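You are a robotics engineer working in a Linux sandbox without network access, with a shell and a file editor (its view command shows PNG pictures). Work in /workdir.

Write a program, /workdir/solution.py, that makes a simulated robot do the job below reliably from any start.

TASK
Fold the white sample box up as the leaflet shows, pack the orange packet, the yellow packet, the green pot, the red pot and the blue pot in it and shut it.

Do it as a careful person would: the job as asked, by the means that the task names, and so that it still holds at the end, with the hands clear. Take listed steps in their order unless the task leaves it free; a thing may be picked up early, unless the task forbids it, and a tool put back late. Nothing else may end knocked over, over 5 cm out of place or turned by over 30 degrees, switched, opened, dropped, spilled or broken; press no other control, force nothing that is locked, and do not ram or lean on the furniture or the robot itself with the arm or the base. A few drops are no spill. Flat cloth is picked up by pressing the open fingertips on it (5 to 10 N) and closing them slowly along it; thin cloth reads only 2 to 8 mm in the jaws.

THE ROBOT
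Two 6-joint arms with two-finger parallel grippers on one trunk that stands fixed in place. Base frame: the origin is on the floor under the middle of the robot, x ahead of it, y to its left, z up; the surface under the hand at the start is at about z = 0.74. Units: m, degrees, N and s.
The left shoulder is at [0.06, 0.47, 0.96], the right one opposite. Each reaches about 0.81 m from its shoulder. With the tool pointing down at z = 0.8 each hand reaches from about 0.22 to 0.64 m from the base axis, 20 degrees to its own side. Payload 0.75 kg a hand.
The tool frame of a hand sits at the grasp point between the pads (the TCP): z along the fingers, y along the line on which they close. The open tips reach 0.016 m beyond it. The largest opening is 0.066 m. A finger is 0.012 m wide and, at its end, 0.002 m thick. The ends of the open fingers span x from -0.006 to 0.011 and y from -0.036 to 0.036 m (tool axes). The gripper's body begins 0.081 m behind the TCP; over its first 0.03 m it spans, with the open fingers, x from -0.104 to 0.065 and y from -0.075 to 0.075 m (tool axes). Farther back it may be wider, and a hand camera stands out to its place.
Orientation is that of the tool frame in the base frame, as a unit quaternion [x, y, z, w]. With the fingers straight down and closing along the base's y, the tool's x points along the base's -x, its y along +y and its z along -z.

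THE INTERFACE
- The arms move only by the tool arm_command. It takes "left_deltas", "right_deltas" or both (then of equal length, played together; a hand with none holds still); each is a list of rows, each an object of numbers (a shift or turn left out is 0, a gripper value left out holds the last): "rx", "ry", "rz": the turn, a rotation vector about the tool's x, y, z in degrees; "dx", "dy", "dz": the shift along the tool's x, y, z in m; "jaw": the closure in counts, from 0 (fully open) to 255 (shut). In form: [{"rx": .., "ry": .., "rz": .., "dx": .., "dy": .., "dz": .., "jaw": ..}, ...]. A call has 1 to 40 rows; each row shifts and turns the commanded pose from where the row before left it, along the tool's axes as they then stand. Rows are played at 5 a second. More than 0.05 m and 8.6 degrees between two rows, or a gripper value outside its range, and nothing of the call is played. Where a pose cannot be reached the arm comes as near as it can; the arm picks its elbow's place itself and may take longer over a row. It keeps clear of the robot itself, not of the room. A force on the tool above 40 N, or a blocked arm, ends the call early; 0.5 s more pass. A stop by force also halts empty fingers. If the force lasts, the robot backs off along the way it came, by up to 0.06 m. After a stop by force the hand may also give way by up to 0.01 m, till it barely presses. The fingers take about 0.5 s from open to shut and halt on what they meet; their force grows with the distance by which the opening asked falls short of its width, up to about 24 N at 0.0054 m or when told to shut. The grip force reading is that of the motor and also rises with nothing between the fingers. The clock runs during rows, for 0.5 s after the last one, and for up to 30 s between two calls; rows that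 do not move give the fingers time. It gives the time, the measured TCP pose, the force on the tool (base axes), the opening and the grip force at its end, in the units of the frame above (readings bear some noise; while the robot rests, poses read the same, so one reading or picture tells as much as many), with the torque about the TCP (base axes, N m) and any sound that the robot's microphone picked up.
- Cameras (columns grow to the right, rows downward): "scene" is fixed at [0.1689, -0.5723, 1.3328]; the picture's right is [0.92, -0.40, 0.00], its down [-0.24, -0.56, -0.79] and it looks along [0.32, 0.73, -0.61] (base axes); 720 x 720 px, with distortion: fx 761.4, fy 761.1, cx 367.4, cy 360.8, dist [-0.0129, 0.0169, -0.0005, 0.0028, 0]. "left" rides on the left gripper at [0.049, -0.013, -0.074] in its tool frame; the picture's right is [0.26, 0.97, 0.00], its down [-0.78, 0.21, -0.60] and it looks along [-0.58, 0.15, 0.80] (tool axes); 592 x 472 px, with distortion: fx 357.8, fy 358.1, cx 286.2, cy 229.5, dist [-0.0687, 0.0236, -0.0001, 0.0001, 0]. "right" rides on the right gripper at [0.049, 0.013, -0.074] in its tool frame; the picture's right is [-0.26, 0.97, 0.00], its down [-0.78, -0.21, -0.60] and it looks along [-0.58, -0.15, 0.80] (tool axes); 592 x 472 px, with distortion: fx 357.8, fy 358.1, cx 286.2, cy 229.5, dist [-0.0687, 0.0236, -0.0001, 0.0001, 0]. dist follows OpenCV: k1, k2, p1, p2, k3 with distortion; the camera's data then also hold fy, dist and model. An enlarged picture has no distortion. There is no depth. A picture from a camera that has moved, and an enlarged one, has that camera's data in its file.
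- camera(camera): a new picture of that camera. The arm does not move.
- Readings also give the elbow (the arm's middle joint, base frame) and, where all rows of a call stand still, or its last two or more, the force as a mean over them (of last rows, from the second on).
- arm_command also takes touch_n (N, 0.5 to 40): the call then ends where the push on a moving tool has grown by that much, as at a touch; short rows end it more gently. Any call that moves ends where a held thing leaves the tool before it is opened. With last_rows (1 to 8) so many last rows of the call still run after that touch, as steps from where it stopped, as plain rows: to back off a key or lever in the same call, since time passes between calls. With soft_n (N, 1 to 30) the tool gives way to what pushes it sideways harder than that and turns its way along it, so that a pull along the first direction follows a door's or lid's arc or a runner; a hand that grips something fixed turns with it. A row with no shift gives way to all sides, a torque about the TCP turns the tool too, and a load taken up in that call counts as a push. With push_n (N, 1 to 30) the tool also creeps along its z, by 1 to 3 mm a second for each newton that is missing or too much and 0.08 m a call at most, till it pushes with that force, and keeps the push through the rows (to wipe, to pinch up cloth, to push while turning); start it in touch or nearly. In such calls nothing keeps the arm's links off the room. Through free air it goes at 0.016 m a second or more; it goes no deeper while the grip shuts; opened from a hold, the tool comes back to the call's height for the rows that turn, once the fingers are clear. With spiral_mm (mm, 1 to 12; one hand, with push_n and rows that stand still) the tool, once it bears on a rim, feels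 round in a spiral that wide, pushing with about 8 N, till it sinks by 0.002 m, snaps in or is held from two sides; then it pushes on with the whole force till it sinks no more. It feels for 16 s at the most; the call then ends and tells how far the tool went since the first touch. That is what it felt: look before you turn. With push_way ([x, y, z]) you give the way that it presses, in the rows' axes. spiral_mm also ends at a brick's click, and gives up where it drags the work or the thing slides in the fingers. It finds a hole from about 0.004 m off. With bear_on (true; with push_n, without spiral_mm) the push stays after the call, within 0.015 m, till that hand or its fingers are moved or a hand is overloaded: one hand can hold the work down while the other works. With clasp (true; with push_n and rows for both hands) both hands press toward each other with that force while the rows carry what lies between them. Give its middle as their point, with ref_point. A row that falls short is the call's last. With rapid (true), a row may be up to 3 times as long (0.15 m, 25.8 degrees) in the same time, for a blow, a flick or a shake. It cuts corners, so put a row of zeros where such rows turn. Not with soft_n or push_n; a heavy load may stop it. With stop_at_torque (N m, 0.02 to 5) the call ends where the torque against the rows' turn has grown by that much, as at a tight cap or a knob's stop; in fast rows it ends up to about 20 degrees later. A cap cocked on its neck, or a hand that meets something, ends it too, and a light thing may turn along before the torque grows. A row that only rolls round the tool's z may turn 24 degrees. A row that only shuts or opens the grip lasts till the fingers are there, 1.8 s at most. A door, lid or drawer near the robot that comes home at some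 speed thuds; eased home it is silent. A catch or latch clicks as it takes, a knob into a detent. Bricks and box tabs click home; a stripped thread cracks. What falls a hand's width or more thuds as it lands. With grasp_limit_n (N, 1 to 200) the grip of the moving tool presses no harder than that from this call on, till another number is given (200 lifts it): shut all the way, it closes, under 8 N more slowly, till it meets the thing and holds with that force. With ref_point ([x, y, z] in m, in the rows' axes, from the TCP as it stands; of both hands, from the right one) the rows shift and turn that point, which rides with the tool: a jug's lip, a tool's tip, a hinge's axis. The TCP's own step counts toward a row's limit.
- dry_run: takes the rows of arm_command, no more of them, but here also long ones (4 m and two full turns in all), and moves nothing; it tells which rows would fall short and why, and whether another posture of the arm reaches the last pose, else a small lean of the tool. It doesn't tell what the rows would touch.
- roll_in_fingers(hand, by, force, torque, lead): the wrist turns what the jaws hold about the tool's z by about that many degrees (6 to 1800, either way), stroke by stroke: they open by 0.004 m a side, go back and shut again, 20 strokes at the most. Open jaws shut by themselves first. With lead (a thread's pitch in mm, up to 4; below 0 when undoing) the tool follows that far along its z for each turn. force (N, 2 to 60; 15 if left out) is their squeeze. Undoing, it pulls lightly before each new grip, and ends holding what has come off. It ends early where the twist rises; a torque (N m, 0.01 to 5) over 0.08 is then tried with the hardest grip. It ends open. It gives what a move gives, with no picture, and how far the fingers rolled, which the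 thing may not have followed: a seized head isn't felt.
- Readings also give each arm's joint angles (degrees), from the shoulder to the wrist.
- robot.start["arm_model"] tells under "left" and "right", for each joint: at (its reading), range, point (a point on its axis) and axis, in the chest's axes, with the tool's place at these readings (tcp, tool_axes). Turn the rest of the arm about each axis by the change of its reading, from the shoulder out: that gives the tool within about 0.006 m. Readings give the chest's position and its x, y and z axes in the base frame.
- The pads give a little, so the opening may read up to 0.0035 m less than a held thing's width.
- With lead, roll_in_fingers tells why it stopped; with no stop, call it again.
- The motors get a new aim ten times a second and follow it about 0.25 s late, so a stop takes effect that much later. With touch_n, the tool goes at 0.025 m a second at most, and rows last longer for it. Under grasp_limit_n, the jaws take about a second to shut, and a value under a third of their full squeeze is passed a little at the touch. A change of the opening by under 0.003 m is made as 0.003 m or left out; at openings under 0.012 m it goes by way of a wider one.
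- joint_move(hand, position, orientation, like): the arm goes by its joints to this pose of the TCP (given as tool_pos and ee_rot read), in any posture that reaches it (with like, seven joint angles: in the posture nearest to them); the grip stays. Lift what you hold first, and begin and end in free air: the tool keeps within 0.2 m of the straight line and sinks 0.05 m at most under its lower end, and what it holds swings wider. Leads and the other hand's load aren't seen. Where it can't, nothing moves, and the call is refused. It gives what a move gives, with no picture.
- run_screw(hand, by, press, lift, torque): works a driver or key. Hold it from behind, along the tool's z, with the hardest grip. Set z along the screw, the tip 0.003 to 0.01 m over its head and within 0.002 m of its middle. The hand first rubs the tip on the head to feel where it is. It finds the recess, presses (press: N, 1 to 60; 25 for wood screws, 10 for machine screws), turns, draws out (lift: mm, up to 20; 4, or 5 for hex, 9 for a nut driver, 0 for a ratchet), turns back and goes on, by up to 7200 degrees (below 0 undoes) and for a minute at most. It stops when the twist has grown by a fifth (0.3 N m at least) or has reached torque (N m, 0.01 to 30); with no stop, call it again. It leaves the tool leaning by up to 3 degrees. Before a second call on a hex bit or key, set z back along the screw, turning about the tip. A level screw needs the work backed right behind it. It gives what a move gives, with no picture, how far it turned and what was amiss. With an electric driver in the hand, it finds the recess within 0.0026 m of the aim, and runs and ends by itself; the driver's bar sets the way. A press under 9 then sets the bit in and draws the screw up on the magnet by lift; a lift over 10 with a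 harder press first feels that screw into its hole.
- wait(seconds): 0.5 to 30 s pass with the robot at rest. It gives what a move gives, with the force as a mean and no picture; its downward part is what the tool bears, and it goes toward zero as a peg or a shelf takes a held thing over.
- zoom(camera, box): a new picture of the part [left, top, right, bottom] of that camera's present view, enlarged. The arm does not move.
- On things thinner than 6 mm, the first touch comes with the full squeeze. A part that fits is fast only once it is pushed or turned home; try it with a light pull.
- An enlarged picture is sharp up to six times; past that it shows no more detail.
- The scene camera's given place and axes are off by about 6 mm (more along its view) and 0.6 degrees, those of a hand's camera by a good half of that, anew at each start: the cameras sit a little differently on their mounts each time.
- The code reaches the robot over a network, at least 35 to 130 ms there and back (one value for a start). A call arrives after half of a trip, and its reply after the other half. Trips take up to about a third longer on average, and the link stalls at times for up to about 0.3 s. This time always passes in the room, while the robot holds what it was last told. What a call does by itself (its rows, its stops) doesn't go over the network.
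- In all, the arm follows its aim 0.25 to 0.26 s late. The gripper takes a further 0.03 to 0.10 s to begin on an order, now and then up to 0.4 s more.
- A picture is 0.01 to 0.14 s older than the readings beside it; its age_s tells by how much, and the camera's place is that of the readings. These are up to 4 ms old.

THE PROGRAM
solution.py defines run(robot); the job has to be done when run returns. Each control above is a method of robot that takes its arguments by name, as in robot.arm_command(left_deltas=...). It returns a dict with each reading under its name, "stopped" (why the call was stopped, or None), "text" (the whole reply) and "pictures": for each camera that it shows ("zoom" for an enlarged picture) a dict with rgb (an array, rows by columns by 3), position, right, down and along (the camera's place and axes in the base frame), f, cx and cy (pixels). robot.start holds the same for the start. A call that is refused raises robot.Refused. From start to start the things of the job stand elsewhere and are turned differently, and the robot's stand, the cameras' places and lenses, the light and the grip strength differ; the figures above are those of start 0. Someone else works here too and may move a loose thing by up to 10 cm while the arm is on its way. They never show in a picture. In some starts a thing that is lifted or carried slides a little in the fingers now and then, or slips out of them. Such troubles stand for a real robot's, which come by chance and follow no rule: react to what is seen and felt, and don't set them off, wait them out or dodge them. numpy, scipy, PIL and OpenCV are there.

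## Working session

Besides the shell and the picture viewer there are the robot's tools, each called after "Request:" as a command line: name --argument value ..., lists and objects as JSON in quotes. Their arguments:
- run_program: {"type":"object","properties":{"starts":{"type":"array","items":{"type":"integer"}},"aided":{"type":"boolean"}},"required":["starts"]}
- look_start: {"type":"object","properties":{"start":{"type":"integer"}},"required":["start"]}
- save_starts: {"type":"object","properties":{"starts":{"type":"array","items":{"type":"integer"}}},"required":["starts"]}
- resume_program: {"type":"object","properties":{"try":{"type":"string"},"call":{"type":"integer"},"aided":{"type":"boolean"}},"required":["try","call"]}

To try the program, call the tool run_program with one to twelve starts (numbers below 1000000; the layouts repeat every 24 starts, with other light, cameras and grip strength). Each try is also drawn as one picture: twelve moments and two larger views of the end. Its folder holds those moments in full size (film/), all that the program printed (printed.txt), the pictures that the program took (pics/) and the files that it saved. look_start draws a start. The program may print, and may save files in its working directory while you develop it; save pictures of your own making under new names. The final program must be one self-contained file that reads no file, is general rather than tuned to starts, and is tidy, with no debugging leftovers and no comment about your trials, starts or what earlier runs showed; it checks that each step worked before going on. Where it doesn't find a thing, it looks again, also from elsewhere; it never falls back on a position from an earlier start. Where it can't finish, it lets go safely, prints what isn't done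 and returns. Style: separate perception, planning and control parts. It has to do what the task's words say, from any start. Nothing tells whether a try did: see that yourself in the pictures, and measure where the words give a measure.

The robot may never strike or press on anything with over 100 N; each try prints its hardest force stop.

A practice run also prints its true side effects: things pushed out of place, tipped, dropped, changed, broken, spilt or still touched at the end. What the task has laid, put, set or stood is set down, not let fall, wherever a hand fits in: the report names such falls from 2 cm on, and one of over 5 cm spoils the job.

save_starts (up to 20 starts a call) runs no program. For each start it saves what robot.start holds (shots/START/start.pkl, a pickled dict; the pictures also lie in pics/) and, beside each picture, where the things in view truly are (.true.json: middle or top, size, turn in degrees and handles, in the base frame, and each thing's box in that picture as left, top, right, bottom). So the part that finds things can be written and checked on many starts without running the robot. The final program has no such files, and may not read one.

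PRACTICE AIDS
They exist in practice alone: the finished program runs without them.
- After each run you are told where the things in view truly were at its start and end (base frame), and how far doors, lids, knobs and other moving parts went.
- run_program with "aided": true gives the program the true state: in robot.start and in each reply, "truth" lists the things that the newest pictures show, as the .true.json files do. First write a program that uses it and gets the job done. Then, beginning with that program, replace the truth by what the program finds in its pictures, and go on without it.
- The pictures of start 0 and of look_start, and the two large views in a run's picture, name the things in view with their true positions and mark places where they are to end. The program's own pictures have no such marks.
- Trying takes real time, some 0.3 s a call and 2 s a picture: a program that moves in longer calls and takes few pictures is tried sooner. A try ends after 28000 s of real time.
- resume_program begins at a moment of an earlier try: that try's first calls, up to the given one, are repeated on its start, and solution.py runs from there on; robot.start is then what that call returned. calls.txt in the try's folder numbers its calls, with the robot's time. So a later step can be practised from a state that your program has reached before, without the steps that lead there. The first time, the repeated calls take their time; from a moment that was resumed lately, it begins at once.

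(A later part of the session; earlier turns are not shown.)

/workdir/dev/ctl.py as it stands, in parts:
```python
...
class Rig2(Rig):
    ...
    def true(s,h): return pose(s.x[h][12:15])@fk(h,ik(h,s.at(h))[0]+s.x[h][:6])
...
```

```bash
cd /workdir/p; cat 60_skills.py; cat 25_items.py
```

```text
# ---------------------------------------------------------------------- strokes on the card

class Fold:
    """Strokes that fold a panel up: the inner fingertip stands on its parent, the outer one works its free edge."""

    def __init__(self, arm, straddle, depth, angle):
        self.arm, self.straddle, self.depth, self.angle = arm, straddle, depth, angle
        self.inner = 0.0

    def at(self, roll, width, up=3.0):
        return self.straddle.at(-1, self.inner, up, roll, width)

    def tip(self, finger):
        return apply(inv(self.straddle.crease) @ self.arm.pose, fingertip(finger * self.straddle.outer, self.arm.opening))

    def tell(self, tag):  #dev
        say(self.arm, tag + ' o%.1f' % self.tip(1)[2], self.straddle.crease, -self.straddle.outer)  #dev

    def stand(self, inner, roll, width, force):
        """Sets the inner fingertip on the parent panel, with the outer one beyond the free edge."""
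        self.inner = inner
        self.arm.come_down(self.at(roll, width, 17 + self.depth * sin(self.angle)), width, 45)
        self.arm.move(self.at(roll, width, 11), To(), speed=70)
        self.arm.settle()
        self.arm.touch_down(self.at(roll, width), force)

    def let_go(self, roll):
        width = self.arm.width = self.arm.opening
        self.inner = self.tip(-1)[0]
        self.arm.leave(To(self.at(roll - 2, width + 4), width + 4, push=12), To(self.at(roll - 10, OPEN, 5), OPEN, push=0, rows=3),
                       self.at(5, OPEN, 70))

    def prise(self, tilt, shove, top=24):
        """Lifts a panel that lies flat: the outer fingertip slides in along the table till it meets the edge, and rises with it.

        The tilt sets that fingertip higher; the shove presses it harder on the edge, but may slide the box.
        """
        arm, width, inward = self.arm, min(OPEN, self.depth + 24), -shove * self.straddle.crease[:3, 0]
        self.stand(self.depth + 5 - width, tilt - 2.8, width, 26)
        self.tell('B')  #dev
        for roll in (-2.4, -2.4, -2.4, -2.2, -1.8, -1.3, -0.8):
            arm.move(To(self.at(tilt + roll, arm.opening - 3), arm.width - 3.3, push=arm.bearing_down(27), rows=2), To(), grip=16)
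            self.tell('close')  #dev
            if arm.grip > 11:
                break
        self.inner, width = self.tip(-1)[0], arm.opening
        arm.move(To(self.at(0, width), width - 8, push=arm.push + inward / 2, rows=3), To())
        self.tell('nip')  #dev
        arm.move(To(self.at(3, width), push=arm.bearing_down(27) + inward / 2, rows=2), *[self.at(roll, width) for roll in (6, 10, 14)], swing=15)
        self.tell('roll14')  #dev
        self.inner = self.tip(-1)[0]
        arm.move(*[To(self.at(roll, arm.opening), min(arm.width, width - roll / 3), push=arm.bearing_down(24) * Z) for roll in (19, top)],
                 swing=20, grip=9)
        self.tell('roll24')  #dev
        arm.body.wait(3)
        self.let_go(top)

    def roll_up(self):
        """Takes an edge that stands a little off the table, and rolls the hand over it."""
        arm, reach = self.arm, self.depth * cos(self.angle)
        width = min(OPEN, reach + 24)
        self.stand(reach + 5 - width, -1, width, 28)
        arm.move(To(self.at(-1, width - 6), width - 14, rows=4), To(), speed=25, grip=9)
        self.tell('pinch')  #dev
        for rolls, grip in (((5, 10, 15, 20), 9), ((26, 32), 7), ((39, FULL_ROLL), 5)):
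            arm.move(*[To(self.at(roll, arm.opening), max(arm.opening - 10, 8), push=arm.bearing_down(23)) for roll in rolls], swing=20, grip=grip)
        self.tell('roll46')  #dev
        arm.body.wait(4)
        self.let_go(FULL_ROLL)

    def press_over(self, angle):
        """Draws a raised panel over toward the inner finger, to an angle well past upright, so that it keeps its fold."""
        arm, reach = self.arm, self.depth * cos(self.angle)
        inner = max(-28, reach + 5 - OPEN)
        self.stand(inner, 0, min(OPEN, reach + 16 - inner), 25)
        *way, last = [To(self.at(roll, width), width, rows=2) for roll, width in plan_press(self.depth, inner, self.angle, angle)]
        arm.move(*way, To(), swing=20, grip=24)
        self.tell('way')  #dev
        arm.move(To(push=arm.bearing_down(24)), last, pause(0.6))
        arm.body.wait(10)
        self.tell('to%d w%.1f' % (angle, last.width))  #dev
        arm.leave(To(self.at(FULL_ROLL - 8, 34, 3.5), 34, push=8, rows=5), To(self.at(12, 48, 5), 48, push=0, rows=4), self.at(5, 48, 70))


def pinch(arm, goal, way_in, width=34):
    """Closes the fingers on the card."""
    arm.come_down(way_in, min(width, OPEN), 45)
    arm.move(goal, To(width=0, rows=round(width / 17)), pause(0.6), speed=60, grip=20)
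    if not 1 < arm.opening < 8:
        raise Setback("the fingers missed the card")


def pull(arm, box, distance):
    """Draws the flat blank toward the robot, with the fingertips on its floor."""
    start = box.frame() @ tool_at([0, 0, CARD], pointing_down(-90 * OWN_SIDE[arm.hand]))
    arm.pin(start, OPEN, 17)
    arm.move(pose(-distance * X) @ start, To(), speed=50)
    arm.lift_off()


def haul(arm, box, start, end):
    """Slides the box over the table by its raised far side."""
    angle = hauling_angle(box)
    pinch(arm, start.holding(22, angle), start.holding(60, angle), 34 + 90 * sin(angle - box.angles["far side"]))
    arm.move(raised(start.holding(22, angle), 1), raised(end.holding(22, angle), 1), To(), speed=60, swing=12)
    arm.settle()
    arm.leave(To(width=34, rows=3), end.holding(80, angle), grip=FULL_GRIP)


def swing_ear(arm, box, name, top, dwell):
    """Swings an ear in, to an angle well past square, so that it keeps its fold."""
    lean = min(range(4, 21, 2), key=lambda lean: max(ear_strain(arm.hand, box, name, lean), -8) + 0.1 * abs(lean - 8))

    def at(angle, behind=1.5, width=None, height=16):
        width = width or np.clip(9 + (130 - angle) / 4, 9, 18)
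        return To(ear_pose(arm.hand, box, name, angle, min(angle, top - 12, 134), lean, height, width, behind), width)

    start, wide = box.angles[name] if box.angles[name] > 20 else -8, 11 + 48 * cos(box.angles[PANELS[name].parent])
    arm.come_down(at(start, wide, 44, 58).pose, 44, 30)
    arm.move(at(start, wide, 44), at(start, 8), To(), speed=80)
    arm.move(*[at(angle) for angle in np.arange(start + 10, top, 14)], at(top), To(), speed=50)
    arm.body.wait(dwell)
    say(arm, 'top', box.frame())  #dev
    arm.leave(*[at(angle) for angle in np.linspace(top, 85, 4)], at(85, 14, 30), at(85, 14, 30, 85), speed=90)


def crease_front(arm, box):
    """Takes the inner wall by its raised edge, and breaks in the creases of the front wall and the wall's top."""
    straddle = Straddle(arm.hand, box.crease("front wall"))

    def under(out, up):
        return straddle.at(1, out, up, -42, 24)

    def holding(*angles, distance=25):
        return straddle.at(0, *on_inner_wall(angles, distance), sum(angles) - 90, 0)

    arm.come_down(under(111, 14), 24)
    arm.move(under(103, 7), under(83, 7), under(73, 12), under(*on_inner_wall((10, 26, 5), 23, 1.5)), To(), speed=40)
    arm.move(To(holding(16, 27, 5), 0, rows=4), pause(0.6), grip=24)
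    say(arm, 'pinch', straddle.crease)  #dev
    if arm.opening < 1:
        raise Setback("the fingers missed the inner wall")
    arm.move(*[holding(angle, 28, 6) for angle in (30, 45, 60, 75)], pause(1), swing=25, speed=80)
    arm.move(holding(62, 40, 9), holding(48, 55, 12), holding(36, 72, 15), holding(26, 90, 16), pause(2), swing=25, speed=60)
    say(arm, 'bend', straddle.crease)  #dev
    arm.leave(holding(40, 50, 3), To(width=30, rows=2), holding(40, 50, 3, distance=80), speed=70, grip=FULL_GRIP)


def roll_in(arm, box):
    """Pushes the front wall up, rolls the inner wall down over the ears and squeezes both together. Tells whether they met."""
    straddle = Straddle(arm.hand, box.crease("front wall"))
    angles = np.array([box.angles[name] for name in FRONT])

    def pushing(out, up):
        return straddle.at(-1, out, up, -45, 51)

    def tell(tag):  #dev
        say(arm, tag, straddle.crease, -straddle.outer)  #dev
    arm.travel(pushing(*on_inner_wall(angles, 75, 30)), 51)
    arm.move(pushing(*on_inner_wall(angles, 33, 18)), To(), speed=GENTLY)
    arm.settle()
    arm.move(pushing(*on_inner_wall(angles + [3, 2, 1], 33, 3.5)), pushing(*on_inner_wall((56, 58, 3), 28, 3.5)), pushing(-5, 72), To(), speed=60)
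    tell('push')  #dev
    for way in (((-11, 66, 2), (-14, 60, 5), (-15, 55, 7), (-15, 52, 9)), ((-15, 56, 3), (-15, 52, 9), (-15, 55, 4))):
        arm.move(*[To(pushing(out, up), push=push, rows=3) for out, up, push in way], To(), speed=30)
        tell('press')  #dev
    for inner, outer, push, firmly in (((-14, 55), (10, 21), 2, False), ((-21, 55), (5, 21), 2, True), ((-30, 55), (1, 21), 2, True),
                                       ((-32, 50), (1, 21), 6, False), ((-32, 42), (1, 21), 7, True), ((-31, 32), (2, 19), 6, False),
                                       ((-31, 21), (3, 14), 5, False)):
        arm.move(To(*straddle.spanning(inner, outer), push=arm.push * [1, 1, 0] - push * Z, rows=2), To(), speed=30)
        if firmly:
            arm.insist(12, straddle.crease[:3, :2].T, 1.5)
        tell('%d,%d' % inner)  #dev
    return seat_tabs(arm, box)


def seat_tabs(arm, box):
    """Squeezes the front wall and the inner wall together, and draws the tabs down into their slots. Tells whether the walls met."""
    straddle = Straddle(arm.hand, box.crease("front wall"))
    for _ in range(3):
        arm.move(To(straddle.at(1, 2.5, 16, 0, 31), 31, push=0, rows=3), To(), speed=30)
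        arm.insist(14, tolerance=2, tries=3)
        say(arm, 'ready', straddle.crease, -straddle.outer)  #dev
        arm.move(*[To(straddle.at(1, 1.5, up, 0, width), width, rows=3) for up, width in ((13, 24), (13, 18), (15, 12))],
                 To(straddle.at(1, 1.5, 17, 0, 9), 0, push=0, rows=4), pause(1.2), grip=FULL_GRIP)
        say(arm, 'squeeze', straddle.crease)  #dev
        if arm.opening < 11:
            break
    doubled = 5 < arm.opening < 11
    if doubled:
        arm.move(To(straddle.at(1, 1.5, 10, 0, 9), push=6, rows=6), To(), grip=10)
        say(arm, 'slide', straddle.crease)  #dev
        arm.bear_down(24)
        say(arm, 'slide', straddle.crease)  #dev
    arm.move(To(push=0, rows=3), To(width=30, rows=3))
    arm.leave(straddle.at(0, -3.5, 75, 0, 0), grip=FULL_GRIP)
    say(arm, 'away', straddle.crease)  #dev
    return doubled


def press_tabs_home(arm, box):
    """Presses on the top of the doubled wall."""
    goal = box.frame() @ tool_at([0, PANELS["front wall"].hinge[1] - 5, 51], pointing_down(-90), np.array([2.5, 0, 16]))
    arm.come_down(raised(goal, 12), 10, 18)
    arm.touch_down(goal, 29)
    say(arm, 'down', box.frame())  #dev
    arm.lift_off(30)


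def crease_back(arm, box):
    """Lifts the lid by its flap, so that the back wall takes a fold and the lid stays a little off the table."""
    start, resting = box.angles["back wall"], box.angles["flap"]

    def holding(angle, flap=None, radius=24):
        flap = 88 - min(0.7 * (angle - start), 42) if flap is None else flap
        return Straddle(arm.hand, box.changed({"back wall": angle}).crease("flap"), -50, 24).holding(radius, flap)

    top = max(angle for angle in range(50, 76, 5) if angle == 50 or strain(arm.hand, holding(angle)) < 5)
    pinch(arm, holding(start), holding(start, radius=50), 34 + 60 * abs(cos(resting)))
    arm.move(*[holding(angle) for angle in np.linspace(start + 10, top, 7)], pause(1), speed=80)
    say(arm, 'lift%d' % top, box.frame())  #dev
    arm.leave(holding(50, 60), holding(28, resting), To(width=30, rows=2), holding(28, resting, 80), speed=80, grip=FULL_GRIP)


def bring_lid_over(arm, box):
    """Gets the fingers under the lid, pushes the back wall up and the lid over, till the wings are in the box."""
    way = [from_behind(box, apply(box.frame(), [0, v, z]), 55) for v, z in ((-317, 200), (-317, 70), (-287, 40), (-247, 28))]
    arm.travel(way[0], 50)
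    arm.move(*way[1:], To(), speed=GENTLY)
    if box.angles["lid"] < 30:
        raising = [on_lid(box, angle, (angle - 25) / 5.5, 120) for angle in (25, 45, 60, 75, 89)]
        closing = [on_lid(box, 90, 24, 110), on_lid(box, 90, 39, 92, 50)]
    else:  # a lid that has its fold is left free, so that its wings ride over the ears
        raising = [on_lid(box, angle, 0, -8) for angle in (45, 60, 75, 89)]
        closing = [on_lid(box, 76, 0, -2), on_lid(box, 76, 55, 16, outside=5), on_lid(box, 76, 55, 76, 46, 3)]
    arm.move(*raising, To(), speed=70)
    say(arm, 'up', box.frame())  #dev
    arm.body.wait(25)
    arm.move(*closing, on_lid(box, 90, 50, 76, 46), To(), speed=50)
    say(arm, 'ajar', box.frame())  #dev


def tuck_flap(body, box):
    """The left hand leaves the front wall and guides the flap in behind it, while the right one brings the lid down."""
    left, right = body["left"], body["right"]

    def guiding(v, z):
        return from_front(box, v, z, 36, -6)

    left.move(To(push=0, rows=2), from_front(box, 83, 56, 42, 8), from_front(box, 112, 66, 42, 8), To(), speed=60)
    body.move(left=[guiding(105, 77), To()], right=[on_lid(box, 90, 58, 68, 42), on_lid(box, 90, 65, 62, 40), To()], speed=40)
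    left.settle()
    right.insist(10)
    glance(left, '65', box)  #dev
    left.move(guiding(64, 77), To(), speed=30)
    left.insist(8)
    glance(left, 'push', box)  #dev
    body.move(left=[guiding(65, 69), To()], right=[on_lid(box, 90, 73, 60, 40), To()], speed=20)
    right.insist(14)
    glance(left, '73', box)  #dev
    for v, firmly in ((66, False), (60, True), (70, False), (57, True), (70, False), (54, True), (70, False)):
        body.move(left=[To(guiding(v, 65), push=0), To()], right=[on_lid(box, 90, 80, 60, 40), To()], speed=20)
        if firmly:  # a push takes the flap's edge off the front wall; a retreat lets it slide past the fingers
            left.insist(12)
        glance(left, 'v%d' % v, box)  #dev
        if right.miss()[2] > -4:
            return left.leave(To(guiding(100, 75), push=0), guiding(130, 130), speed=60)
    raise Setback("the flap does not go in")


def press_lid_home(arm, box, dwell):
    """Presses the lid down from just above, and holds it while its creases set."""
    arm.move(To(on_lid(box, 90, 90, 60, 40), push=14, rows=6), To(), speed=20)
    say(arm, 'home', box.frame())  #dev
    arm.body.wait(dwell)
    arm.leave(To(push=0, rows=2), on_lid(box, 90, 90, 60, 40, 70), speed=60)
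    say(arm, 'off', box.frame())  #dev


# ------------------------------------------------------------------------ carrying the goods

GOODS_GRIP = 7


def reach_for(arm, carry):
    """Brings the open fingers to just above the item."""
    arm.move(To(raised(carry.pose_at(carry.item), 24), carry.opening), To(), speed=GENTLY)
    arm.settle()


def take(arm, carry):
    goal = carry.pose_at(carry.item)
    arm.move(goal, To(), speed=35)
    arm.settle(2.5, 2)
    if arm.miss()[2] < -5:
        raise Setback("the fingers came down on something")
    arm.move(To(width=carry.width - 14, rows=4), pause(1), grip=GOODS_GRIP)
    say(arm, 'take %d' % carry.width, carry.item.frame)  #dev
    if not carry.width - 6 < arm.opening < carry.width + 4 + carry.skew / 2:
        raise Setback(f"the fingers missed the {carry.item.name}")


def deliver(arm, carry, height):
    """Carries the item at that height above the table, sets it down and draws the fingers out."""
    goal, held = raised(carry.pose_at(carry.goal), -arm.miss()[2]), arm.opening

    def check():
        if arm.opening < min(held, carry.width) - 4:
            raise Setback(f"the {carry.item.name} slipped")

    arm.move(within_reach(arm.hand, raised(arm.goal, height)), speed=100, carrying=True)
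    check()
    arm.travel(within_reach(arm.hand, raised(goal, height)), None)
    arm.settle(2.5, carrying=True)
    check()
    arm.move(raised(goal, 7), To(), speed=40, carrying=True)
    arm.settle(carrying=True)
    arm.move(raised(goal, -1.5), To(), speed=25, carrying=True)
    say(arm, 'set', carry.goal.frame)  #dev
    check()
    arm.leave(To(width=min(arm.opening + 8, OPEN), rows=2), pause(0.4), raised(goal, 30), within_reach(arm.hand, raised(goal, 70)), speed=80)


# ----------------------------------------------------------------------------- the goods

HUES = {"orange packet": (14, 39), "yellow packet": (41, 66), "green pot": (115, 175), "red pot": (-20, 13), "blue pot": (207, 240)}
VIVID = {"orange packet": 0.55, "yellow packet": 0.5, "green pot": 0.3, "red pot": 0.4, "blue pot": 0.3}  # more so than the table
ITEM_HEIGHT, POT_WIDTH, POT_LID, PACKET = 21.0, 48.0, 8.0, np.array([55.0, 36.0])


class Item:
    """A pot or a packet, with the middle of its base at a point."""

    def __init__(self, name, point, yaw=0.0):
        self.name, self.point, self.yaw = name, np.array(point, float), yaw
        self.round = name.endswith("pot")
        self.frame = pose(self.point, turn(Z, yaw))

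    def outline(self):
        if self.round:
            flat = POT_WIDTH / 2 * np.array([(cos(a), sin(a)) for a in range(0, 360, 10)])
        else:
            flat = PACKET / 2 * [(x, y) for x in np.linspace(-1, 1, 5) for y in np.linspace(-1, 1, 5) if 1 in (abs(x), abs(y))]
        return apply(self.frame, np.c_[flat, np.zeros(len(flat))])

    def coloured_corners(self):
        return np.concatenate([self.outline() + z * Z for z in (ITEM_HEIGHT - POT_LID if self.round else 0, ITEM_HEIGHT)])

    def distance(self, points):
        """About how far points are from it."""
        local = apply(inv(self.frame), points)
        aside = np.linalg.norm(local[:, :2], axis=1) - POT_WIDTH / 2 if self.round else (np.abs(local[:, :2]) - PACKET / 2).max(1)
        return np.maximum(aside, local[:, 2] - ITEM_HEIGHT)
```

```bash
cd /workdir/runs; ls 094_start59 | head -40; grep -n -E "carry|item|SETBACK|DONE|take|set " 094_start59/out.txt | cut -c1-220 | tail -70; cat ../p/90_dev.py
```

```text
calls.txt
draw_near.pkl
film
film.png
fold_back_ears.pkl
fold_far_side.pkl
fold_front_ears.pkl
fold_lid_edges.pkl
fold_near_side.pkl
lock_front.pkl
m107.survey.pkl
m109.fold_far_side.pkl
m123.fold_far_side.pkl
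m125.make_room.pkl
m143.make_room.pkl
m161.make_room.pkl
m191.make_room.pkl
m193.fold_near_side.pkl
m205.fold_near_side.pkl
m208.fold_near_side.pkl
m226.fold_near_side.pkl
m233.fold_near_side.pkl
m244.fold_near_side.pkl
m247.fold_near_side.pkl
m269.fold_near_side.pkl
m274.fold_back_ears.pkl
m286.fold_back_ears.pkl
m288.fold_back_ears.pkl
m305.fold_back_ears.pkl
m310.fold_back_ears.pkl
m325.fold_back_ears.pkl
m330.fold_front_ears.pkl
m349.fold_front_ears.pkl
m365.fold_front_ears.pkl
m385.fold_front_ears.pkl
m430.lock_front.pkl
m433.lock_front.pkl
m444.lock_front.pkl
m447.lock_front.pkl
m464.lock_front.pkl
233:carry orange packet right offset -12 lean 42 cost 23 [568.72   0.81 740.  ] -> [   0. -200.    3.] 126
234:  items 080 o [568.   1.] err [0.4 0.5] 0 | y [642. -23.] err [1.6 0.7] 0
236:  . take 36  r tip [ 4.7 -1.2  7.5] miss [0. 0. 1.] F [-1.  1.  2.] w37.7 g6 EFB=88 SF=89 WF=92 EFF=90 IW=99 WT=80 @354,90,1,0
237:  . set      r tip [ 4.7 -3.7 10.1] miss [ 0.  3. -4.] F [0. 3. 1.] w37.2 g6 FL=69 WF=92 WN=92 EFB=88 ENB=90 SF=89 SN=89 @354,90,1,0
239:  items 083 o [ 352. -113.] err [-0.5 -4.3] -0 | g [294. 108.] err [-0.7 -1.9] | r [404. 111.] err [ 0.3 -0.7] | b [345. 111.] err [-1.1 -1.1]
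240:carry orange packet left offset 180 lean 24 cost 7 [ 352.31 -113.4   743.  ] -> [ 34. -35.   3.] 0
241:  items 084 o [ 355. -112.] err [ 2.6 -2.7] -0
243:  . take 36  l tip [-2.3 -1.2  6.5] miss [-0.  1.  1.] F [ 5. -1.  2.] w35.4 g6 FL=69 WF=92 WN=92 EFB=88 ENB=90 SF=89 SN=89 @354,90,1,0
244:  . set      l tip [-1.7  0.6  6.5] miss [-1. -1. -2.] F [ 1. -0.  1.] w35.4 g5  tab[-7.5  0.8]EFB=88 SF=89 IW=99 ENB=90 EFF=90 WT=80 FW=90 SN=89 @354,90,1,0
246:  items 087 o [380.  52.] err [ 0.8 -2. ] -0 | g [294. 108.] err [-0.1 -1.7] | r [404. 111.] err [ 0.7 -0.6] | b [346. 111.] err [-0.7 -1.1]
247:carry orange packet left offset 270 lean 0 cost 8 [379.97  51.82 743.  ] -> [-34. -35.   3.] -90
248:  items 088 o [380.  52.] err [ 0.5 -1.6] 0
250:  . take 55  l tip [-0.6  1.6  6.9] miss [ 1. -0.  0.] F [-2.  3.  4.] w54.0 g8  tab[-7.5  0.8]EFB=88 SF=89 ENB=90 IW=99 WT=80 FW=90 EFF=90 SN=89 @354,90,1,0
251:  . set      l tip [-0.1  0.8  7.4] miss [ 0.  1. -2.] F [ 0. -0.  4.] w54.0 g8  tab[-7.5  0.8]ENB=90 SN=89 EFB=88 IW=99 ENF=90 WT=80 FW=90 SF=89 @354,90,1,0
253:  items 091 o [316.  53.] err [-0.6 -1.3] -0 | g [294. 108.] err [-0.3 -1.9] | r [404. 111.] err [ 0.6 -0.6] | b [345. 111.] err [-0.8 -1.2]
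254:carry blue pot left offset 30 lean 18 cost 9 [345.4  110.71 743.  ] -> [ 0. 22.  3.] 30
255:  items 092 g [296. 111.] err [1.4 1.4] | r [405. 113.] err [2.1 0.7] | b [347. 112.] err [1.  0.4]
257:  . take 48  l tip [1.7 1.8 5.3] miss [-1. -1.  2.] F [-0.  1.  1.] w46.1 g8  tab[-7.5  0.8]IW=99 FW=90 WT=80 ENF=90 EFF=90 SN=89 SF=89 ENB=90 EFB=88 @354,90,1,0
258:  . set      l tip [1.7 1.  5.5] miss [-0. -0. -2.] F [-2.  1.  4.] w46.1 g8  tab[-7.5  0.8]IW=99 FW=90 WT=80 EFF=90 ENF=90 SF=89 SN=89 EFB=88 ENB=90 @354,90,1,0
260:  items 095 o [316.  53.] err [-0.5 -1.2] -0 | g [294. 108.] err [-0.1 -1.7] | r [404. 111.] err [ 0.7 -0.5] | b [347. 109.] err [ 0.1 -1.1]
261:carry red pot left offset 30 lean 24 cost 9 [403.92 111.24 743.  ] -> [58. 22.  3.] 0
262:  items 096 r [405. 113.] err [1.9 1.2]
264:  . take 48  l tip [1.3 2.4 5. ] miss [ 1. -1.  2.] F [-0.  0.  3.] w45.8 g8  tab[-7.5  0.8]SF=89 EFF=90 IW=99 FW=90 WT=80 EFB=88 ENF=90 SN=89 @354,90,1,0
265:  . set      l tip [1.4 1.9 5.2] miss [ 1. -1. -2.] F [-3.  2.  2.] w45.8 g8  tab[-7.5  0.8]SF=89 EFF=90 IW=99 FW=90 WT=80 EFB=88 ENF=90 SN=89 @354,90,1,0
267:  items 099 o [316.  53.] err [-0.5 -1.8] -0 | g [294. 109.] err [-0.4 -1.4] | r [405. 111.] err [ 0.3 -0.4] | b [347. 109.] err [-0.1 -0.6]
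268:carry blue pot left offset 30 lean 18 cost 9 [347.16 109.28 743.  ] -> [-0. 22.  3.] 30
269:  items 100 g [295. 112.] err [1.2 1.6] | r [407. 113.] err [2. 1.] | b [349. 111.] err [1.9 0.9]
271:  . take 48  l tip [1.1 1.6 6.7] miss [ 0. -1.  0.] F [0. 0. 2.] w46.6 g6  tab[-7.5  0.8]IW=99 FW=90 WT=80 EFF=90 ENF=90 SF=89 SN=89 EFB=88 ENB=90 @354,90,1,0
272:  . set      l tip [1.1 1.2 6.8] miss [ 0. -0. -2.] F [-1.  1.  3.] w46.6 g6  tab[-7.5  0.8]IW=99 FW=90 WT=80 EFF=90 ENF=90 SF=89 SN=89 ENB=90 EFB=88 @354,90,1,0
274:  items 103 o [316.  53.] err [-0.6 -2. ] -0 | g [294. 108.] err [-0.4 -1.6] | r [406. 111.] err [ 0.4 -0.5] | b [346. 111.] err [ 0.1 -1.3]
275:carry green pot left offset 330 lean 0 cost 13 [293.85 108.4  743.  ] -> [-58.  22.   3.] 0
276:  items 104 g [296. 109.] err [ 1.5 -1.2] | r [407. 111.] err [ 2.1 -0.8] | b [349. 110.] err [ 2.3 -1.5]
278:  . take 48  l tip [-2.3  2.5  6.5] miss [ 1. -2.  0.] F [ 1. -0.  4.] w46.8 g5  tab[-7.6  0.8]SN=89 ENF=90 IW=98 FW=90 WT=80 ENB=90 EFF=90 SF=89 @354,90,1,0
279:  . set      l tip [-1.4  0.3  6.2] miss [ 0.  0. -1.] F [-1.  1.  5.] w46.8 g5  tab[-7.6  0.8]SN=89 ENF=90 IW=98 FW=90 WT=80 ENB=90 EFF=90 SF=89 @354,90,1,0
281:  items 107 o [315.  53.] err [-0.6 -2.1] -0 | g [291. 109.] err [-1.3 -1.8] | r [406. 111.] err [ 0.3 -0.5] | b [346. 110.] err [ 0.1 -1.4]
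282:carry blue pot left offset 30 lean 18 cost 9 [346.35 110.45 743.  ] -> [ 0. 22.  3.] 30
283:  items 108 g [293. 113.] err [0.9 1.9] | r [407. 113.] err [2.2 1.1] | b [348. 112.] err [2.2 0.6]
285:  . take 48  l tip [1.2 1.8 6.2] miss [ 0. -1.  1.] F [1. 1. 5.] w46.3 g7  tab[-7.6  0.8]IW=98 FW=90 WT=80 ENF=90 EFF=90 SN=89 SF=89 ENB=90 EFB=88 @354,90,1,0
286:  . set      l tip [2.4 0.8 6.3] miss [-1. -0. -2.] F [-0.  1.  6.] w46.3 g8  tab[-7.6  0.8]IW=98 FW=90 WT=80 EFF=90 ENF=90 SF=89 SN=89 EFB=88 ENB=90 @354,90,1,0
288:  items 111 o [316.  53.] err [-0.5 -1.8] -0 | g [291. 109.] err [-1.  -1.6] | r [406. 111.] err [ 0.5 -0.3] | b [348. 109.] err [-0.4 -0.7]
289:carry blue pot left offset 30 lean 12 cost 9 [347.88 109.13 743.  ] -> [ 0. 22.  3.] 30
290:  items 112 g [292. 112.] err [0.1 1. ] | r [407. 112.] err [1.5 0.7] | b [349. 111.] err [0.8 0.8]
292:  . take 48  l tip [0.4 1.3 4.8] miss [-0. -1.  2.] F [-0.  1.  3.] w45.6 g8  tab[-7.6  0.8]IW=98 FW=90 WT=80 EFF=90 ENF=90 SF=89 SN=89 EFB=88 ENB=90 @354,90,1,0
293:  . set      l tip [-0.3  0.2  4.5] miss [ 1. -0. -1.] F [-2.  2.  6.] w45.6 g8  tab[-7.6  0.8]IW=98 FW=90 WT=80 EFF=90 ENF=90 SF=89 SN=89 EFB=88 ENB=90 @354,90,1,0
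295:  items 115 o [316.  53.] err [-0.6 -1.6] -0 | g [291. 110.] err [-1.1 -1.2] | r [406. 112.] err [ 0.4 -0.1] | b [347. 109.] err [ 0.3 -0.4]
296:carry blue pot left offset 30 lean 18 cost 9 [346.57 109.47 743.  ] -> [ 0. 22.  3.] 30
297:  items 116 g [293. 113.] err [0.6 1.8] | r [407. 113.] err [2.  1.3] | b [348. 111.] err [2.  1.1]
299:  . take 48  l tip [1.1 0.5 5.6] miss [0. 0. 1.] F [-1.  1.  1.] w46.1 g5  tab[-7.6  0.8]IW=98 FW=90 WT=80 ENF=90 EFF=90 SN=89 SF=89 ENB=90 EFB=88 @354,90,1,0
300:  . set      l tip [0.5 2.1 5.3] miss [ 1. -1. -1.] F [-2.  4.  4.] w46.1 g4  tab[-7.6  0.8]IW=98 FW=90 WT=80 ENF=90 EFF=90 SN=89 SF=89 ENB=90 EFB=88 @354,90,1,0
302:  items 119 o [316.  53.] err [-0.5 -1.8] -0 | g [291. 110.] err [-1.1 -1.5] | r [406. 112.] err [ 0.4 -0.2] | b [347. 111.] err [-0.5 -1.1]
303:carry blue pot left offset 30 lean 18 cost 9 [346.74 110.77 743.  ] -> [ 0. 22.  3.] 30
304:  items 120 g [293. 113.] err [0.8 1.7] | r [407. 113.] err [2.1 1.2] | b [348. 112.] err [1.3 0.5]
306:  . take 48  l tip [1.5 0.5 7. ] miss [-0.  0. -0.] F [-0.  1.  4.] w46.3 g8  tab[-7.6  0.8]IW=98 FW=90 WT=80 EFF=90 ENF=90 SF=89 SN=89 ENB=90 EFB=88 @354,90,1,0
307:  . set      l tip [1.7 1.1 7. ] miss [-1. -0. -1.] F [-1.  1.  4.] w46.3 g9  tab[-7.6  0.8]IW=98 FW=90 WT=80 EFF=90 ENF=90 SF=89 SN=89 EFB=88 ENB=90 @354,90,1,0
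309:  items 123 o [316.  53.] err [-0.4 -1.7] -0 | g [291. 109.] err [-1.  -1.6] | r [406. 112.] err [ 0.4 -0.2] | b [348. 110.] err [ 0.5 -1.1]
310:SETBACK 895 an item is out of reach
312:  items 125 o [315.  53.] err [-0.7 -1.9] -0 | g [291. 109.] err [-1.3 -1.6] | r [405. 111.] err [ 0.1 -0.3] | b [348. 110.] err [ 0.3 -1.2]
313:SETBACK 901 an item is out of reach
315:  items 127 o [316.  53.] err [-0.4 -1.7] -0 | g [291. 110.] err [-0.9 -1.4] | r [406. 112.] err [ 0.4 -0.2] | b [348. 110.] err [ 0.6 -1.1]
316:SETBACK 907 an item is out of reach
318:  items 129 o [316.  53.] err [-0.4 -1.7] -0 | g [291. 109.] err [-1.  -1.6] | r [406. 112.] err [ 0.5 -0.1] | b [348. 110.] err [ 0.5 -1.1]
319:SETBACK 913 an item is out of reach
321:  items 131 o [316.  53.] err [-0.3 -1.7] -0 | g [291. 109.] err [-0.9 -1.5] | r [406. 111.] err [ 0.5 -0.3] | b [348. 110.] err [ 0.5 -1.2]
322:SETBACK 919 an item is out of reach
324:  items 133 o [316.  53.] err [-0.4 -2. ] -0 | g [291. 109.] err [-1.  -1.8] | r [406. 111.] err [ 0.6 -0.5] | b [348. 110.] err [ 0.6 -1.3]
325:SETBACK 925 an item is out of reach
331:    self.carry(plan_next_carry(*state) or plan_tidying(*state), 60)
333:  File "solution.py", line 1866, in carry
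334:    raise Setback("an item is out of reach")
335:<run_path>.Setback: an item is out of reach

import pickle, json, os, sys, time, glob
np.set_printoptions(suppress=True,linewidth=200,precision=2)
TN={'left side':'far side','right side':'near side','left front ear':'far front ear','right front ear':'near front ear','left back ear':'far back ear','right back ear':'near back ear','lid flap':'flap','left lid wing':'far wing','right lid wing':'near wing'}
SHORT={'far side':'SF','near side':'SN','far front ear':'EFF','near front ear':'ENF','far back ear':'EFB','near back ear':'ENB','front wall':'FW','wall top':'WT','inner wall':'IW','back wall':'BW','lid':'LID','flap':'FL','far wing':'WF','near wing':'WN'}
DEV=dict(n=0,gauge=np.eye(4),resume=None,stop=None,t0=time.time())
def debug_reply(b,name):
    extra=[l for l in b.reply['text'].split('\n') if not l.startswith(('t:','left_','right_','chest','stops so')) and 'joints allow' not in l]
    if extra and name=='arm_command' and not (len(extra)==1 and 'left the tool' in extra[0]): print('   TEXT',b.calls,[e[:200] for e in extra])
def true_parts(reply):
    return {TN.get(t['name'][17:],t['name'][17:]) or 'floor':t for t in reply.get('truth') or [] if t['name'].startswith('white sample box') and 'inside' not in t['name']}
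def true_box(reply,prior):
    P=true_parts(reply); box=prior.changed({k:t['now'] for k,t in P.items() if 'now' in t})
    if 'floor' not in P: return box
    f=P['floor']; p0=np.array([f['centre'][0]*1000,f['centre'][1]*1000,wrap(f['yaw']-180)])
    PV={'lid':(0,-129.5),'flap':(0,-282.5),'front wall':(0,81.5),'back wall':(0,-81.5),'wall top':(0,129.6),'inner wall':(0,136.4),'far side':(101.5,0),'near side':(-101.5,0)}
    def res(p):
        b=box.changed(place=p); out=[p-p0]
        for k,uv in PV.items():
            if k in P: out.append(apply(b.frame(k),[*uv,1.5])[:2]-np.array(P[k]['pivot'][:2])*1000)
        return np.concatenate(out)
    return box.changed(place=least_squares(res,p0).x)
def angles_text(reply):
    P=true_parts(reply); f=P.get('floor')
    tab=' tab%s'%on_inner_wall([P[k]['now'] for k in FRONT],50).round(1) if all(k in P for k in FRONT) and P['inner wall']['now']>60 and P['wall top']['now']<88 else ''
    return tab+' '.join('%s=%.0f'%(SHORT[k],t['now']) for k,t in P.items() if 'now' in t and abs(t['now'])>1.5)+(' @%.0f,%.0f,%.0f,%.0f'%(f['centre'][0]*1000,f['centre'][1]*1000,f['centre'][2]*1000-740,wrap(f['yaw']-180))+(' tilt%d'%f['tilt'] if f['tilt'] else '') if f else '')
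def say(a,tag,F,side=0):
    R=F[:3,:3].T
    print('  . %-8s'%tag,a.hand[0],'tip',apply(inv(F)@a.pose,fingertip(side,a.opening)).round(1),'miss',(R@a.miss()).round(0),'F',(R@a.force).round(0),'w%.1f g%.0f'%(a.opening,a.grip),angles_text(a.body.reply))
def keep(view,tag,**k):
    DEV['n']+=1; name='%03d_%s'%(DEV['n'],tag); cv2.imwrite('s'+name+'.jpg',view.shot['rgb'][:,:,::-1])
    shot={k:v for k,v in view.shot.items()}; shot['rgb']=cv2.imencode('.png',shot['rgb'])[1]
    pickle.dump(dict(shot=shot,pose=view.pose,gauge=DEV['gauge'],**k),open('v'+name+'.pkl','wb')); return name
def glance(a,tag,box):
    keep(a.view(),'g'+tag,truth=a.body.reply.get('truth'),box=(box.place,box.angles))
    for h in HANDS: say(a.body[h],tag,box.frame())
def gauge(job):
    if 'floor' in true_parts(job.body.robot.start):
        t=true_box(job.body.robot.start,job.box); DEV['gauge']=job.box.frame()@inv(t.frame()); print('gauge',job.box.place-t.place)
def seen(job,hand,views,fit,doubtful):
    r=job.body.reply; P=true_parts(r); t=true_box(r,fit.box); G=DEV['gauge']@t.frame(); tp=np.r_[G[:2,3],bearing(G[:,0])]
    name=keep(views[-1],'look',truth=r.get('truth'),box=(job.box.place,job.box.angles),unsure=dict(job.unsure),nviews=len(views))
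    print('LOOK',name[:3],hand[0],'m%d'%DEV['mark'],fit.good.sum(),'%.2f'%fit.share(fit.on_table),'' if fit.shows_box() else 'LOST',fit.box.place.round(0),'err',(fit.box.place-tp).round(1) if 'floor' in P else '',
          ' '.join('%s%s=%.0f(%s)'%('*?'[k in doubtful] if k in job.unsure else '',SHORT[k],fit.box.angles[k],'%.0f'%t.angles[k] if k in P else '-') for k in CREASES if k in job.unsure or abs(fit.box.angles[k]-t.angles[k])>4))
def seen_items(job,found,view):
    T={t['name']:t for t in job.body.reply.get('truth') or []}; out=[]
    name=keep(view,'items',truth=job.body.reply.get('truth'),box=(job.box.place,job.box.angles))
    for n,it in found.items():
        out.append('%s %s'%(n[0],it.point[:2].round(0))+(' err %s%s'%((it.point-apply(DEV['gauge'],1000*np.array(T[n]['centre'])))[:2].round(1),'' if it.round else ' %.0f'%(wrap(2*(it.yaw-T[n]['yaw']))/2)) if n in T else ''))
    print('  items',name[:3],' | '.join(out))
def dev_setback():
    DEV['setbacks']=DEV.get('setbacks',0)+1
    if DEV['setbacks']>DEV.get('most',5) or DEV['mark']>1350: raise RuntimeError('enough')
def dev_state(job):
    b=job.body
    return dict(arms={h:{k:v for k,v in b[h].__dict__.items() if k!='body'} for h in HANDS},calls=b.calls,clicks=b.clicks,box=(job.box.place,job.box.angles),place=job.place,unsure=job.unsure,gauge=DEV['gauge'],items={n:(i.point,i.yaw) for n,i in job.items.items()},stowed=job.stowed)
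def dev_mark(job):
    if job.body.calls>1500: raise RuntimeError('too long')
    DEV['mark']=job.body.calls; pickle.dump(dev_state(job),open('m%d.%s.pkl'%(job.body.calls,DEV['last']),'wb'))
def dev_begin(job,steps):
    names=[s.__name__ for _,s in steps]; DEV['last']='none'
    if DEV['resume']:
        c=[]
        for f in sorted(glob.glob('/workdir/runs/*/*.pkl')):
            name=os.path.basename(f).split('.')[-2]
            if name in names and f>'/workdir/runs/071':
                st=pickle.load(open(f,'rb')); c.append((round(sum(np.abs(st['arms'][h]['reading']-job.body[h].reading).sum() for h in HANDS),1),-len(c),f,name,st))
        d,_,f,name,st=min(c); print('resume',f,d); DEV['last']=name
        for h in HANDS: job.body[h].__dict__.update(st['arms'][h])
        job.body.calls=st['calls']; job.body.clicks=st['clicks']; job.box=Box(*st['box']); job.place=st['place']; job.place[1]=max(job.place[1],15); job.unsure=st['unsure']; DEV['gauge']=st['gauge']
        job.items={n:Item(n,*k) for n,k in st['items'].items()}
        job.stowed=st.get('stowed',set()); steps=steps[names.index(name)+1:]
    if DEV['stop']: steps=steps[:[s.__name__ for _,s in steps].index(DEV['stop'])+1]
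    return steps
def dev_step(job,step):
    b=job.body; DEV['last']=step.__name__
    pickle.dump(dev_state(job),open(step.__name__+'.pkl','wb'))
    print('== DONE',step.__name__,'call',b.calls,'t %.0f real %.0f'%(b.reply.get('t',0),time.time()-DEV['t0']))
```

```bash
cd /workdir/runs; sed -n 185,235p 094_start59/out.txt | cut -c1-230; grep -n "items" 094_start59/out.txt | head -8 | cut -c1-250; ls 094_start59/s0{7,8}*items*
```

```text
flap right along 0 lean 0
  . pinch o1.7 r tip [-19.   -0.6   3. ] miss [-0.  1.  0.] F [-2.  2. 29.] w56.7 g10 FL=19 WF=92 WN=92 EFB=88 @386,93,2,-1
  . roll46 o33.1 r tip [-18.5  -1.    4.9] miss [2. 1. 1.] F [ 1. -2. 24.] w39.8 g5 FL=90 WF=92 WN=92 EFB=88 ENB=90 @386,93,2,-1
LOOK 052 r m598 122 0.94  [383.  93.  -1.] err [ 1.  -0.5 -0. ] *FL=49(50)
flap right along 0 lean 0
  . way o24.9 r tip [-26.4  -0.3   3.9] miss [-2.  0. -1.] F [ 5. -2. 32.] w37.4 g0 FL=101 WF=92 WN=92 EFB=88 ENB=90 @386,93,2,-1
  . to118 w31.1 o24.5 r tip [-26.8  -0.1   4.3] miss [-1. -0. -1.] F [ 7. -5. 24.] w29.1 g0 FL=118 WF=92 WN=92 EFB=88 ENB=90 @386,93,2,-1
LOOK 053 r m613 124 0.95  [383.  94.  -1.] err [ 1.4 -0.3 -0.1] *FL=67(69)
LOOK 054 r m615 234 0.86  [382.  94.  -1.] err [0.  0.  0.2] *EFB=86(88) *ENB=89(90)
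== DONE fold_lid_edges call 617 t 0 real 1301
LOOK 055 l m618 237 0.96  [382.  95.  -1.] err [0.3 1.3 0. ] WT=90(80) IW=90(99)
haul left 0.0 -6 [382.13  95.38  -1.16] [350.  90.   0.] [350.  90.   0.]
LOOK 056 l m627 222 0.91  [349.  88.   0.] err [-0.1  0.2  0.1] WT=90(80) IW=90(99) *SF=88(89)
== DONE draw_near call 629 t 0 real 1320
LOOK 057 l m629 221 0.95  [349.  88.   0.] err [-0.1 -0.2  0. ] WT=90(80) IW=90(99)
  items 058 
  items 059 g [629. 300.] err [0.6 1.7] | r [647. 208.] err [1.9 1.6] | b [618. 124.] err [1.4 1. ]
  items 060 o [568.   1.] err [0.5 0.4] 0 | y [611. -89.] err [ 2.7 -1.2] -1 | r [647. 208.] err [1.1 1.5] | b [618. 124.] err [1.7 0.8]
carry green pot left offset 330 lean 6 cost 3 [629.26 299.98 740.  ] -> [-58.  22.   3.] 0
  items 061 g [628. 300.] err [-0.3  1.5]
   still 1.0 1.0
  . take 48  l tip [-3.6  1.6  1.8] miss [ 3. -1.  5.] F [ 3. -1.  3.] w45.4 g5  tab[-7.5  0.8]EFF=90 SF=89 FW=90 WT=80 IW=99 @354,89,2,0
  . set      l tip [-1.1 -1.1  3.2] miss [ 1.  1. -3.] F [0. 3. 3.] w45.4 g4  tab[-7.5  0.8]SN=89 ENF=90 IW=99 FW=90 WT=80 ENB=90 EFF=90 SF=89 @354,89,2,0
LOOK 063 l m650 218 0.94  [349.  88.   0.] err [-0.2 -0.3  0. ] WT=90(80) IW=90(99)
  items 064 g [294. 108.] err [-0.3 -1.3]
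carry red pot left offset 330 lean 24 cost 6 [646.58 207.73 740.  ] -> [58. 22.  3.] 0
  items 065 r [647. 208.] err [1.4 1.6] | b [618. 124.] err [1.8 0.5]
   still 0.94 1.0
  . take 48  l tip [ 4.1 -2.5  9.2] miss [-2.  1. -2.] F [-0. -0.  2.] w46.8 g5  tab[-7.5  0.8]SF=89 EFF=90 EFB=88 FW=90 IW=99 WT=80 @354,89,1,0
  . set      l tip [ 2.7  0.2 10.3] miss [-1. -1. -3.] F [-0.  3.  4.] w46.8 g6  tab[-7.5  0.8]SF=89 EFF=90 IW=99 FW=90 WT=80 EFB=88 ENF=90 SN=89 @354,89,1,0
LOOK 067 l m668 218 0.93  [349.  88.   0.] err [-0.1 -0.4  0. ] WT=90(80) IW=90(99)
  items 068 g [294. 108.] err [-0.1 -1.1] | r [404. 111.] err [ 0.8 -0.8]
carry blue pot left offset 345 lean 24 cost 7 [618.03 123.82 740.  ] -> [ 0. 22.  3.] 0
  items 069 b [618. 124.] err [2.1 0.7]
   still 1.0 1.0
  . take 48  l tip [3.  0.6 6.5] miss [-1. -1.  1.] F [-3.  1.  1.] w46.8 g7  tab[-7.5  0.8]SF=89 EFF=90 EFB=88 IW=99 FW=90 WT=80 WF=92 @354,89,1,0
  . set      l tip [1.  0.1 7.4] miss [ 1. -1. -2.] F [-1.  4.  6.] w46.8 g6  tab[-7.5  0.8]IW=99 FW=90 WT=80 ENF=90 EFF=90 SN=89 SF=89 ENB=90 EFB=88 @354,89,1,0
LOOK 071 l m684 221 0.96  [349.  88.   0.] err [-0.1 -0.3  0.1] WT=90(80) IW=90(99)
  items 072 g [294. 108.] err [-0.  -1.9] | r [404. 111.] err [ 0.8 -0.7] | b [346. 111.] err [-0.6 -1.2]
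carry yellow packet right offset 0 lean 30 cost 9 [611.49 -88.85 740.  ] -> [  -0. -200.    3.] 13
  items 073 y [611. -88.] err [ 1.7 -0.1] -0
   still 1.0 0.0
  items 075 
   still 1.0 0.0
  items 076 
  items 077 o [569.   1.] err [0.7 0.4] -0 | y [643. -25.] err [ 3.1 -1.2] -0
LOOK 078 l m699 221 0.94  [349.  89.   0.] err [-0.1  0.1  0. ] WT=90(80) IW=90(99)
  items 079 g [294. 108.] err [-0.2 -1.6] | r [404. 111.] err [ 0.8 -0.4] | b [346. 111.] err [-0.7 -0.9]
carry orange packet right offset -12 lean 42 cost 23 [568.72   0.81 740.  ] -> [   0. -200.    3.] 126
  items 080 o [568.   1.] err [0.4 0.5] 0 | y [642. -23.] err [1.6 0.7] 0
   still 1.0 1.0
21:  items 001 g [629. 299.] err [0.6 1.2] | r [647. 207.] err [1.8 1.1] | b [618. 124.] err [1.3 0.7]
22:  items 002 o [569.   1.] err [0.5 0.3] 0 | y [611. -89.] err [ 2.6 -1. ] -1 | r [646. 208.] err [0.9 1.4] | b [618. 124.] err [1.5 0.8]
200:  items 058 
201:  items 059 g [629. 300.] err [0.6 1.7] | r [647. 208.] err [1.9 1.6] | b [618. 124.] err [1.4 1. ]
202:  items 060 o [568.   1.] err [0.5 0.4] 0 | y [611. -89.] err [ 2.7 -1.2] -1 | r [647. 208.] err [1.1 1.5] | b [618. 124.] err [1.7 0.8]
204:  items 061 g [628. 300.] err [-0.3  1.5]
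209:  items 064 g [294. 108.] err [-0.3 -1.3]
211:  items 065 r [647. 208.] err [1.4 1.6] | b [618. 124.] err [1.8 0.5]
094_start59/s072_items.jpg
094_start59/s073_items.jpg
094_start59/s075_items.jpg
094_start59/s076_items.jpg
094_start59/s077_items.jpg
094_start59/s079_items.jpg
094_start59/s080_items.jpg
094_start59/s083_items.jpg
094_start59/s084_items.jpg
094_start59/s087_items.jpg
094_start59/s088_items.jpg
```

```bash
cd /workdir/p; cat 10_geom.py | sed -n 1,148p; python3 - <<'E'
import json,glob
for f in sorted(glob.glob('/workdir/shots/*/*scene*.true.json'))[:3]+sorted(glob.glob('/workdir/start0/pics/*true*'))[:1]:
    print(f)
E
ls /workdir/shots | head -30 | tr '\n' ' '; ls /workdir/shots/11 /workdir/shots/11/* | head
```

```text
import contextlib
import itertools
import re

import cv2
import numpy as np
from scipy.optimize import least_squares
from scipy.spatial.transform import Rotation

# =====================================================================================
# Geometry: lengths in mm, angles in degrees, poses as 4 x 4 matrices in the base frame
# =====================================================================================

HANDS = ("left", "right")
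X, Y, Z = np.eye(3)
TABLE = 740.0


def unit(v):
    v = np.asarray(v, float)
    return v / np.linalg.norm(v)


def sin(deg):
    return np.sin(np.radians(deg))


def cos(deg):
    return np.cos(np.radians(deg))


def bearing(v):
    return np.degrees(np.arctan2(v[1], v[0]))


def wrap(deg):
    return (deg + 180) % 360 - 180


def spin(vector):
    """Rotation matrix of a rotation vector."""
    return cv2.Rodrigues(np.radians(np.asarray(vector, float)))[0]


def spin_of(R):
    """Rotation vector of a rotation matrix."""
    return Rotation.from_matrix(R).as_rotvec(degrees=True)


def turn(axis, deg):
    return spin(unit(axis) * deg)


def pose(p=(0, 0, 0), R=None):
    T = np.eye(4)
    T[:3, 3] = p
    if R is not None:
        T[:3, :3] = R
    return T


def inv(T):
    return pose(-T[:3, :3].T @ T[:3, 3], T[:3, :3].T)


def apply(T, points):
    return np.asarray(points, float) @ T[:3, :3].T + T[:3, 3]


def about(point, axis, deg):
    R = turn(axis, deg)
    return pose(np.asarray(point) - R @ np.asarray(point), R)


def twist(six):
    return pose(six[:3], spin(six[3:6]))


def twist_of(T):
    return np.r_[T[:3, 3], spin_of(T[:3, :3])]


def blend(A, B, share):
    rotation = spin(share * spin_of(A[:3, :3].T @ B[:3, :3]))
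    return pose(A[:3, 3] * (1 - share) + B[:3, 3] * share, A[:3, :3] @ rotation)


def on_table(place):
    """Pose of a place (x, y, yaw) on the table top."""
    return pose([place[0], place[1], TABLE], turn(Z, place[2]))


def pointing_down(yaw=0.0, lean=0.0, toward=0.0):
    """Tool axes: fingers down and closing along y, turned by yaw, tips leaning to a bearing."""
    return turn([sin(toward), -cos(toward), 0], lean) @ turn(Z, yaw) @ np.diag([-1.0, 1.0, -1.0])


# ------------------------------------------------------------------------------ the arms

SHOULDER = {"left": np.array([60.0, 470.0, 960.0]), "right": np.array([60.0, -470.0, 960.0])}
UPPER_ARM = np.array([60.0, 0.0, 300.0])
FOREARM, WRIST_TO_TOOL = 300.0, 200.0
JOINT_RANGE = np.array([[-170, 170], [-100, 69], [4, 176], [-170, 170], [-100, 122], [-170, 170]], float)
LINK_TO_TOOL = np.array([[0, 0, 1.0], [0, 1, 0], [-1, 0, 0]])
OPEN = 66.0


def forward(hand, q):
    R = turn(Z, q[0]) @ turn(Y, q[1])
    p = SHOULDER[hand] + R @ UPPER_ARM
    R = R @ turn(Y, q[2] - 90)
    p = p + R[:, 0] * FOREARM
    R = R @ turn(X, q[3]) @ turn(Y, q[4]) @ turn(X, q[5])
    return pose(p + R[:, 0] * WRIST_TO_TOOL, R @ LINK_TO_TOOL)


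def wrist_offset(hand, T):
    return T[:3, 3] - WRIST_TO_TOOL * T[:3, 2] - SHOULDER[hand]


def inverse(hand, T):
    """Joint angles with the elbow up; the arm is stretched out for a pose beyond its reach."""
    w = wrist_offset(hand, T)
    upper, span = np.linalg.norm(UPPER_ARM), np.linalg.norm(w)
    at_shoulder = np.degrees(np.arccos(np.clip((upper**2 + span**2 - FOREARM**2) / (2 * upper * span), -1, 1)))
    at_wrist = np.degrees(np.arccos(np.clip((FOREARM**2 + span**2 - upper**2) / (2 * FOREARM * span), -1, 1)))
    rise = bearing([np.hypot(w[0], w[1]), w[2]])
    shoulder, pitch = bearing(UPPER_ARM[::2]) - rise - at_shoulder, at_wrist - rise
    M = (turn(Z, bearing(w)) @ turn(Y, pitch)).T @ T[:3, :3] @ LINK_TO_TOOL.T
    wrist = [bearing([-M[2, 0], M[1, 0]]), np.degrees(np.arccos(np.clip(M[0, 0], -1, 1))), bearing([M[0, 2], M[0, 1]])]
    return np.array([bearing(w), shoulder, pitch + 90 - shoulder, *wrist])


def jacobian(hand, q):
    """Tool shift (mm) for each radian of the six joints."""
    origin = forward(hand, q)[:3, 3]
    return np.column_stack([forward(hand, q + 1e-3 * e)[:3, 3] - origin for e in np.eye(6)]) / np.radians(1e-3)


def fingertip(side=0, width=0.0):
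    """Tool coordinates of the inner edge of a fingertip (side +1 or -1), or of the point between both."""
    return np.array([4.0, side * width / 2, 16.0])


def tool_at(point, R, offset=fingertip()):
    """The tool pose with axes R that has its point offset at the given point."""
    return pose(np.asarray(point, float) - R @ offset, R)

0 1 10 11 12 13 14 15 16 17 18 19 2 20 21 22 23 3 4 5 6 7 8 9 /workdir/shots/11/start.pkl

/workdir/shots/11:
pics
start.pkl

/workdir/shots/11/pics:
000_left.json
000_left.png
000_left.true.json
```

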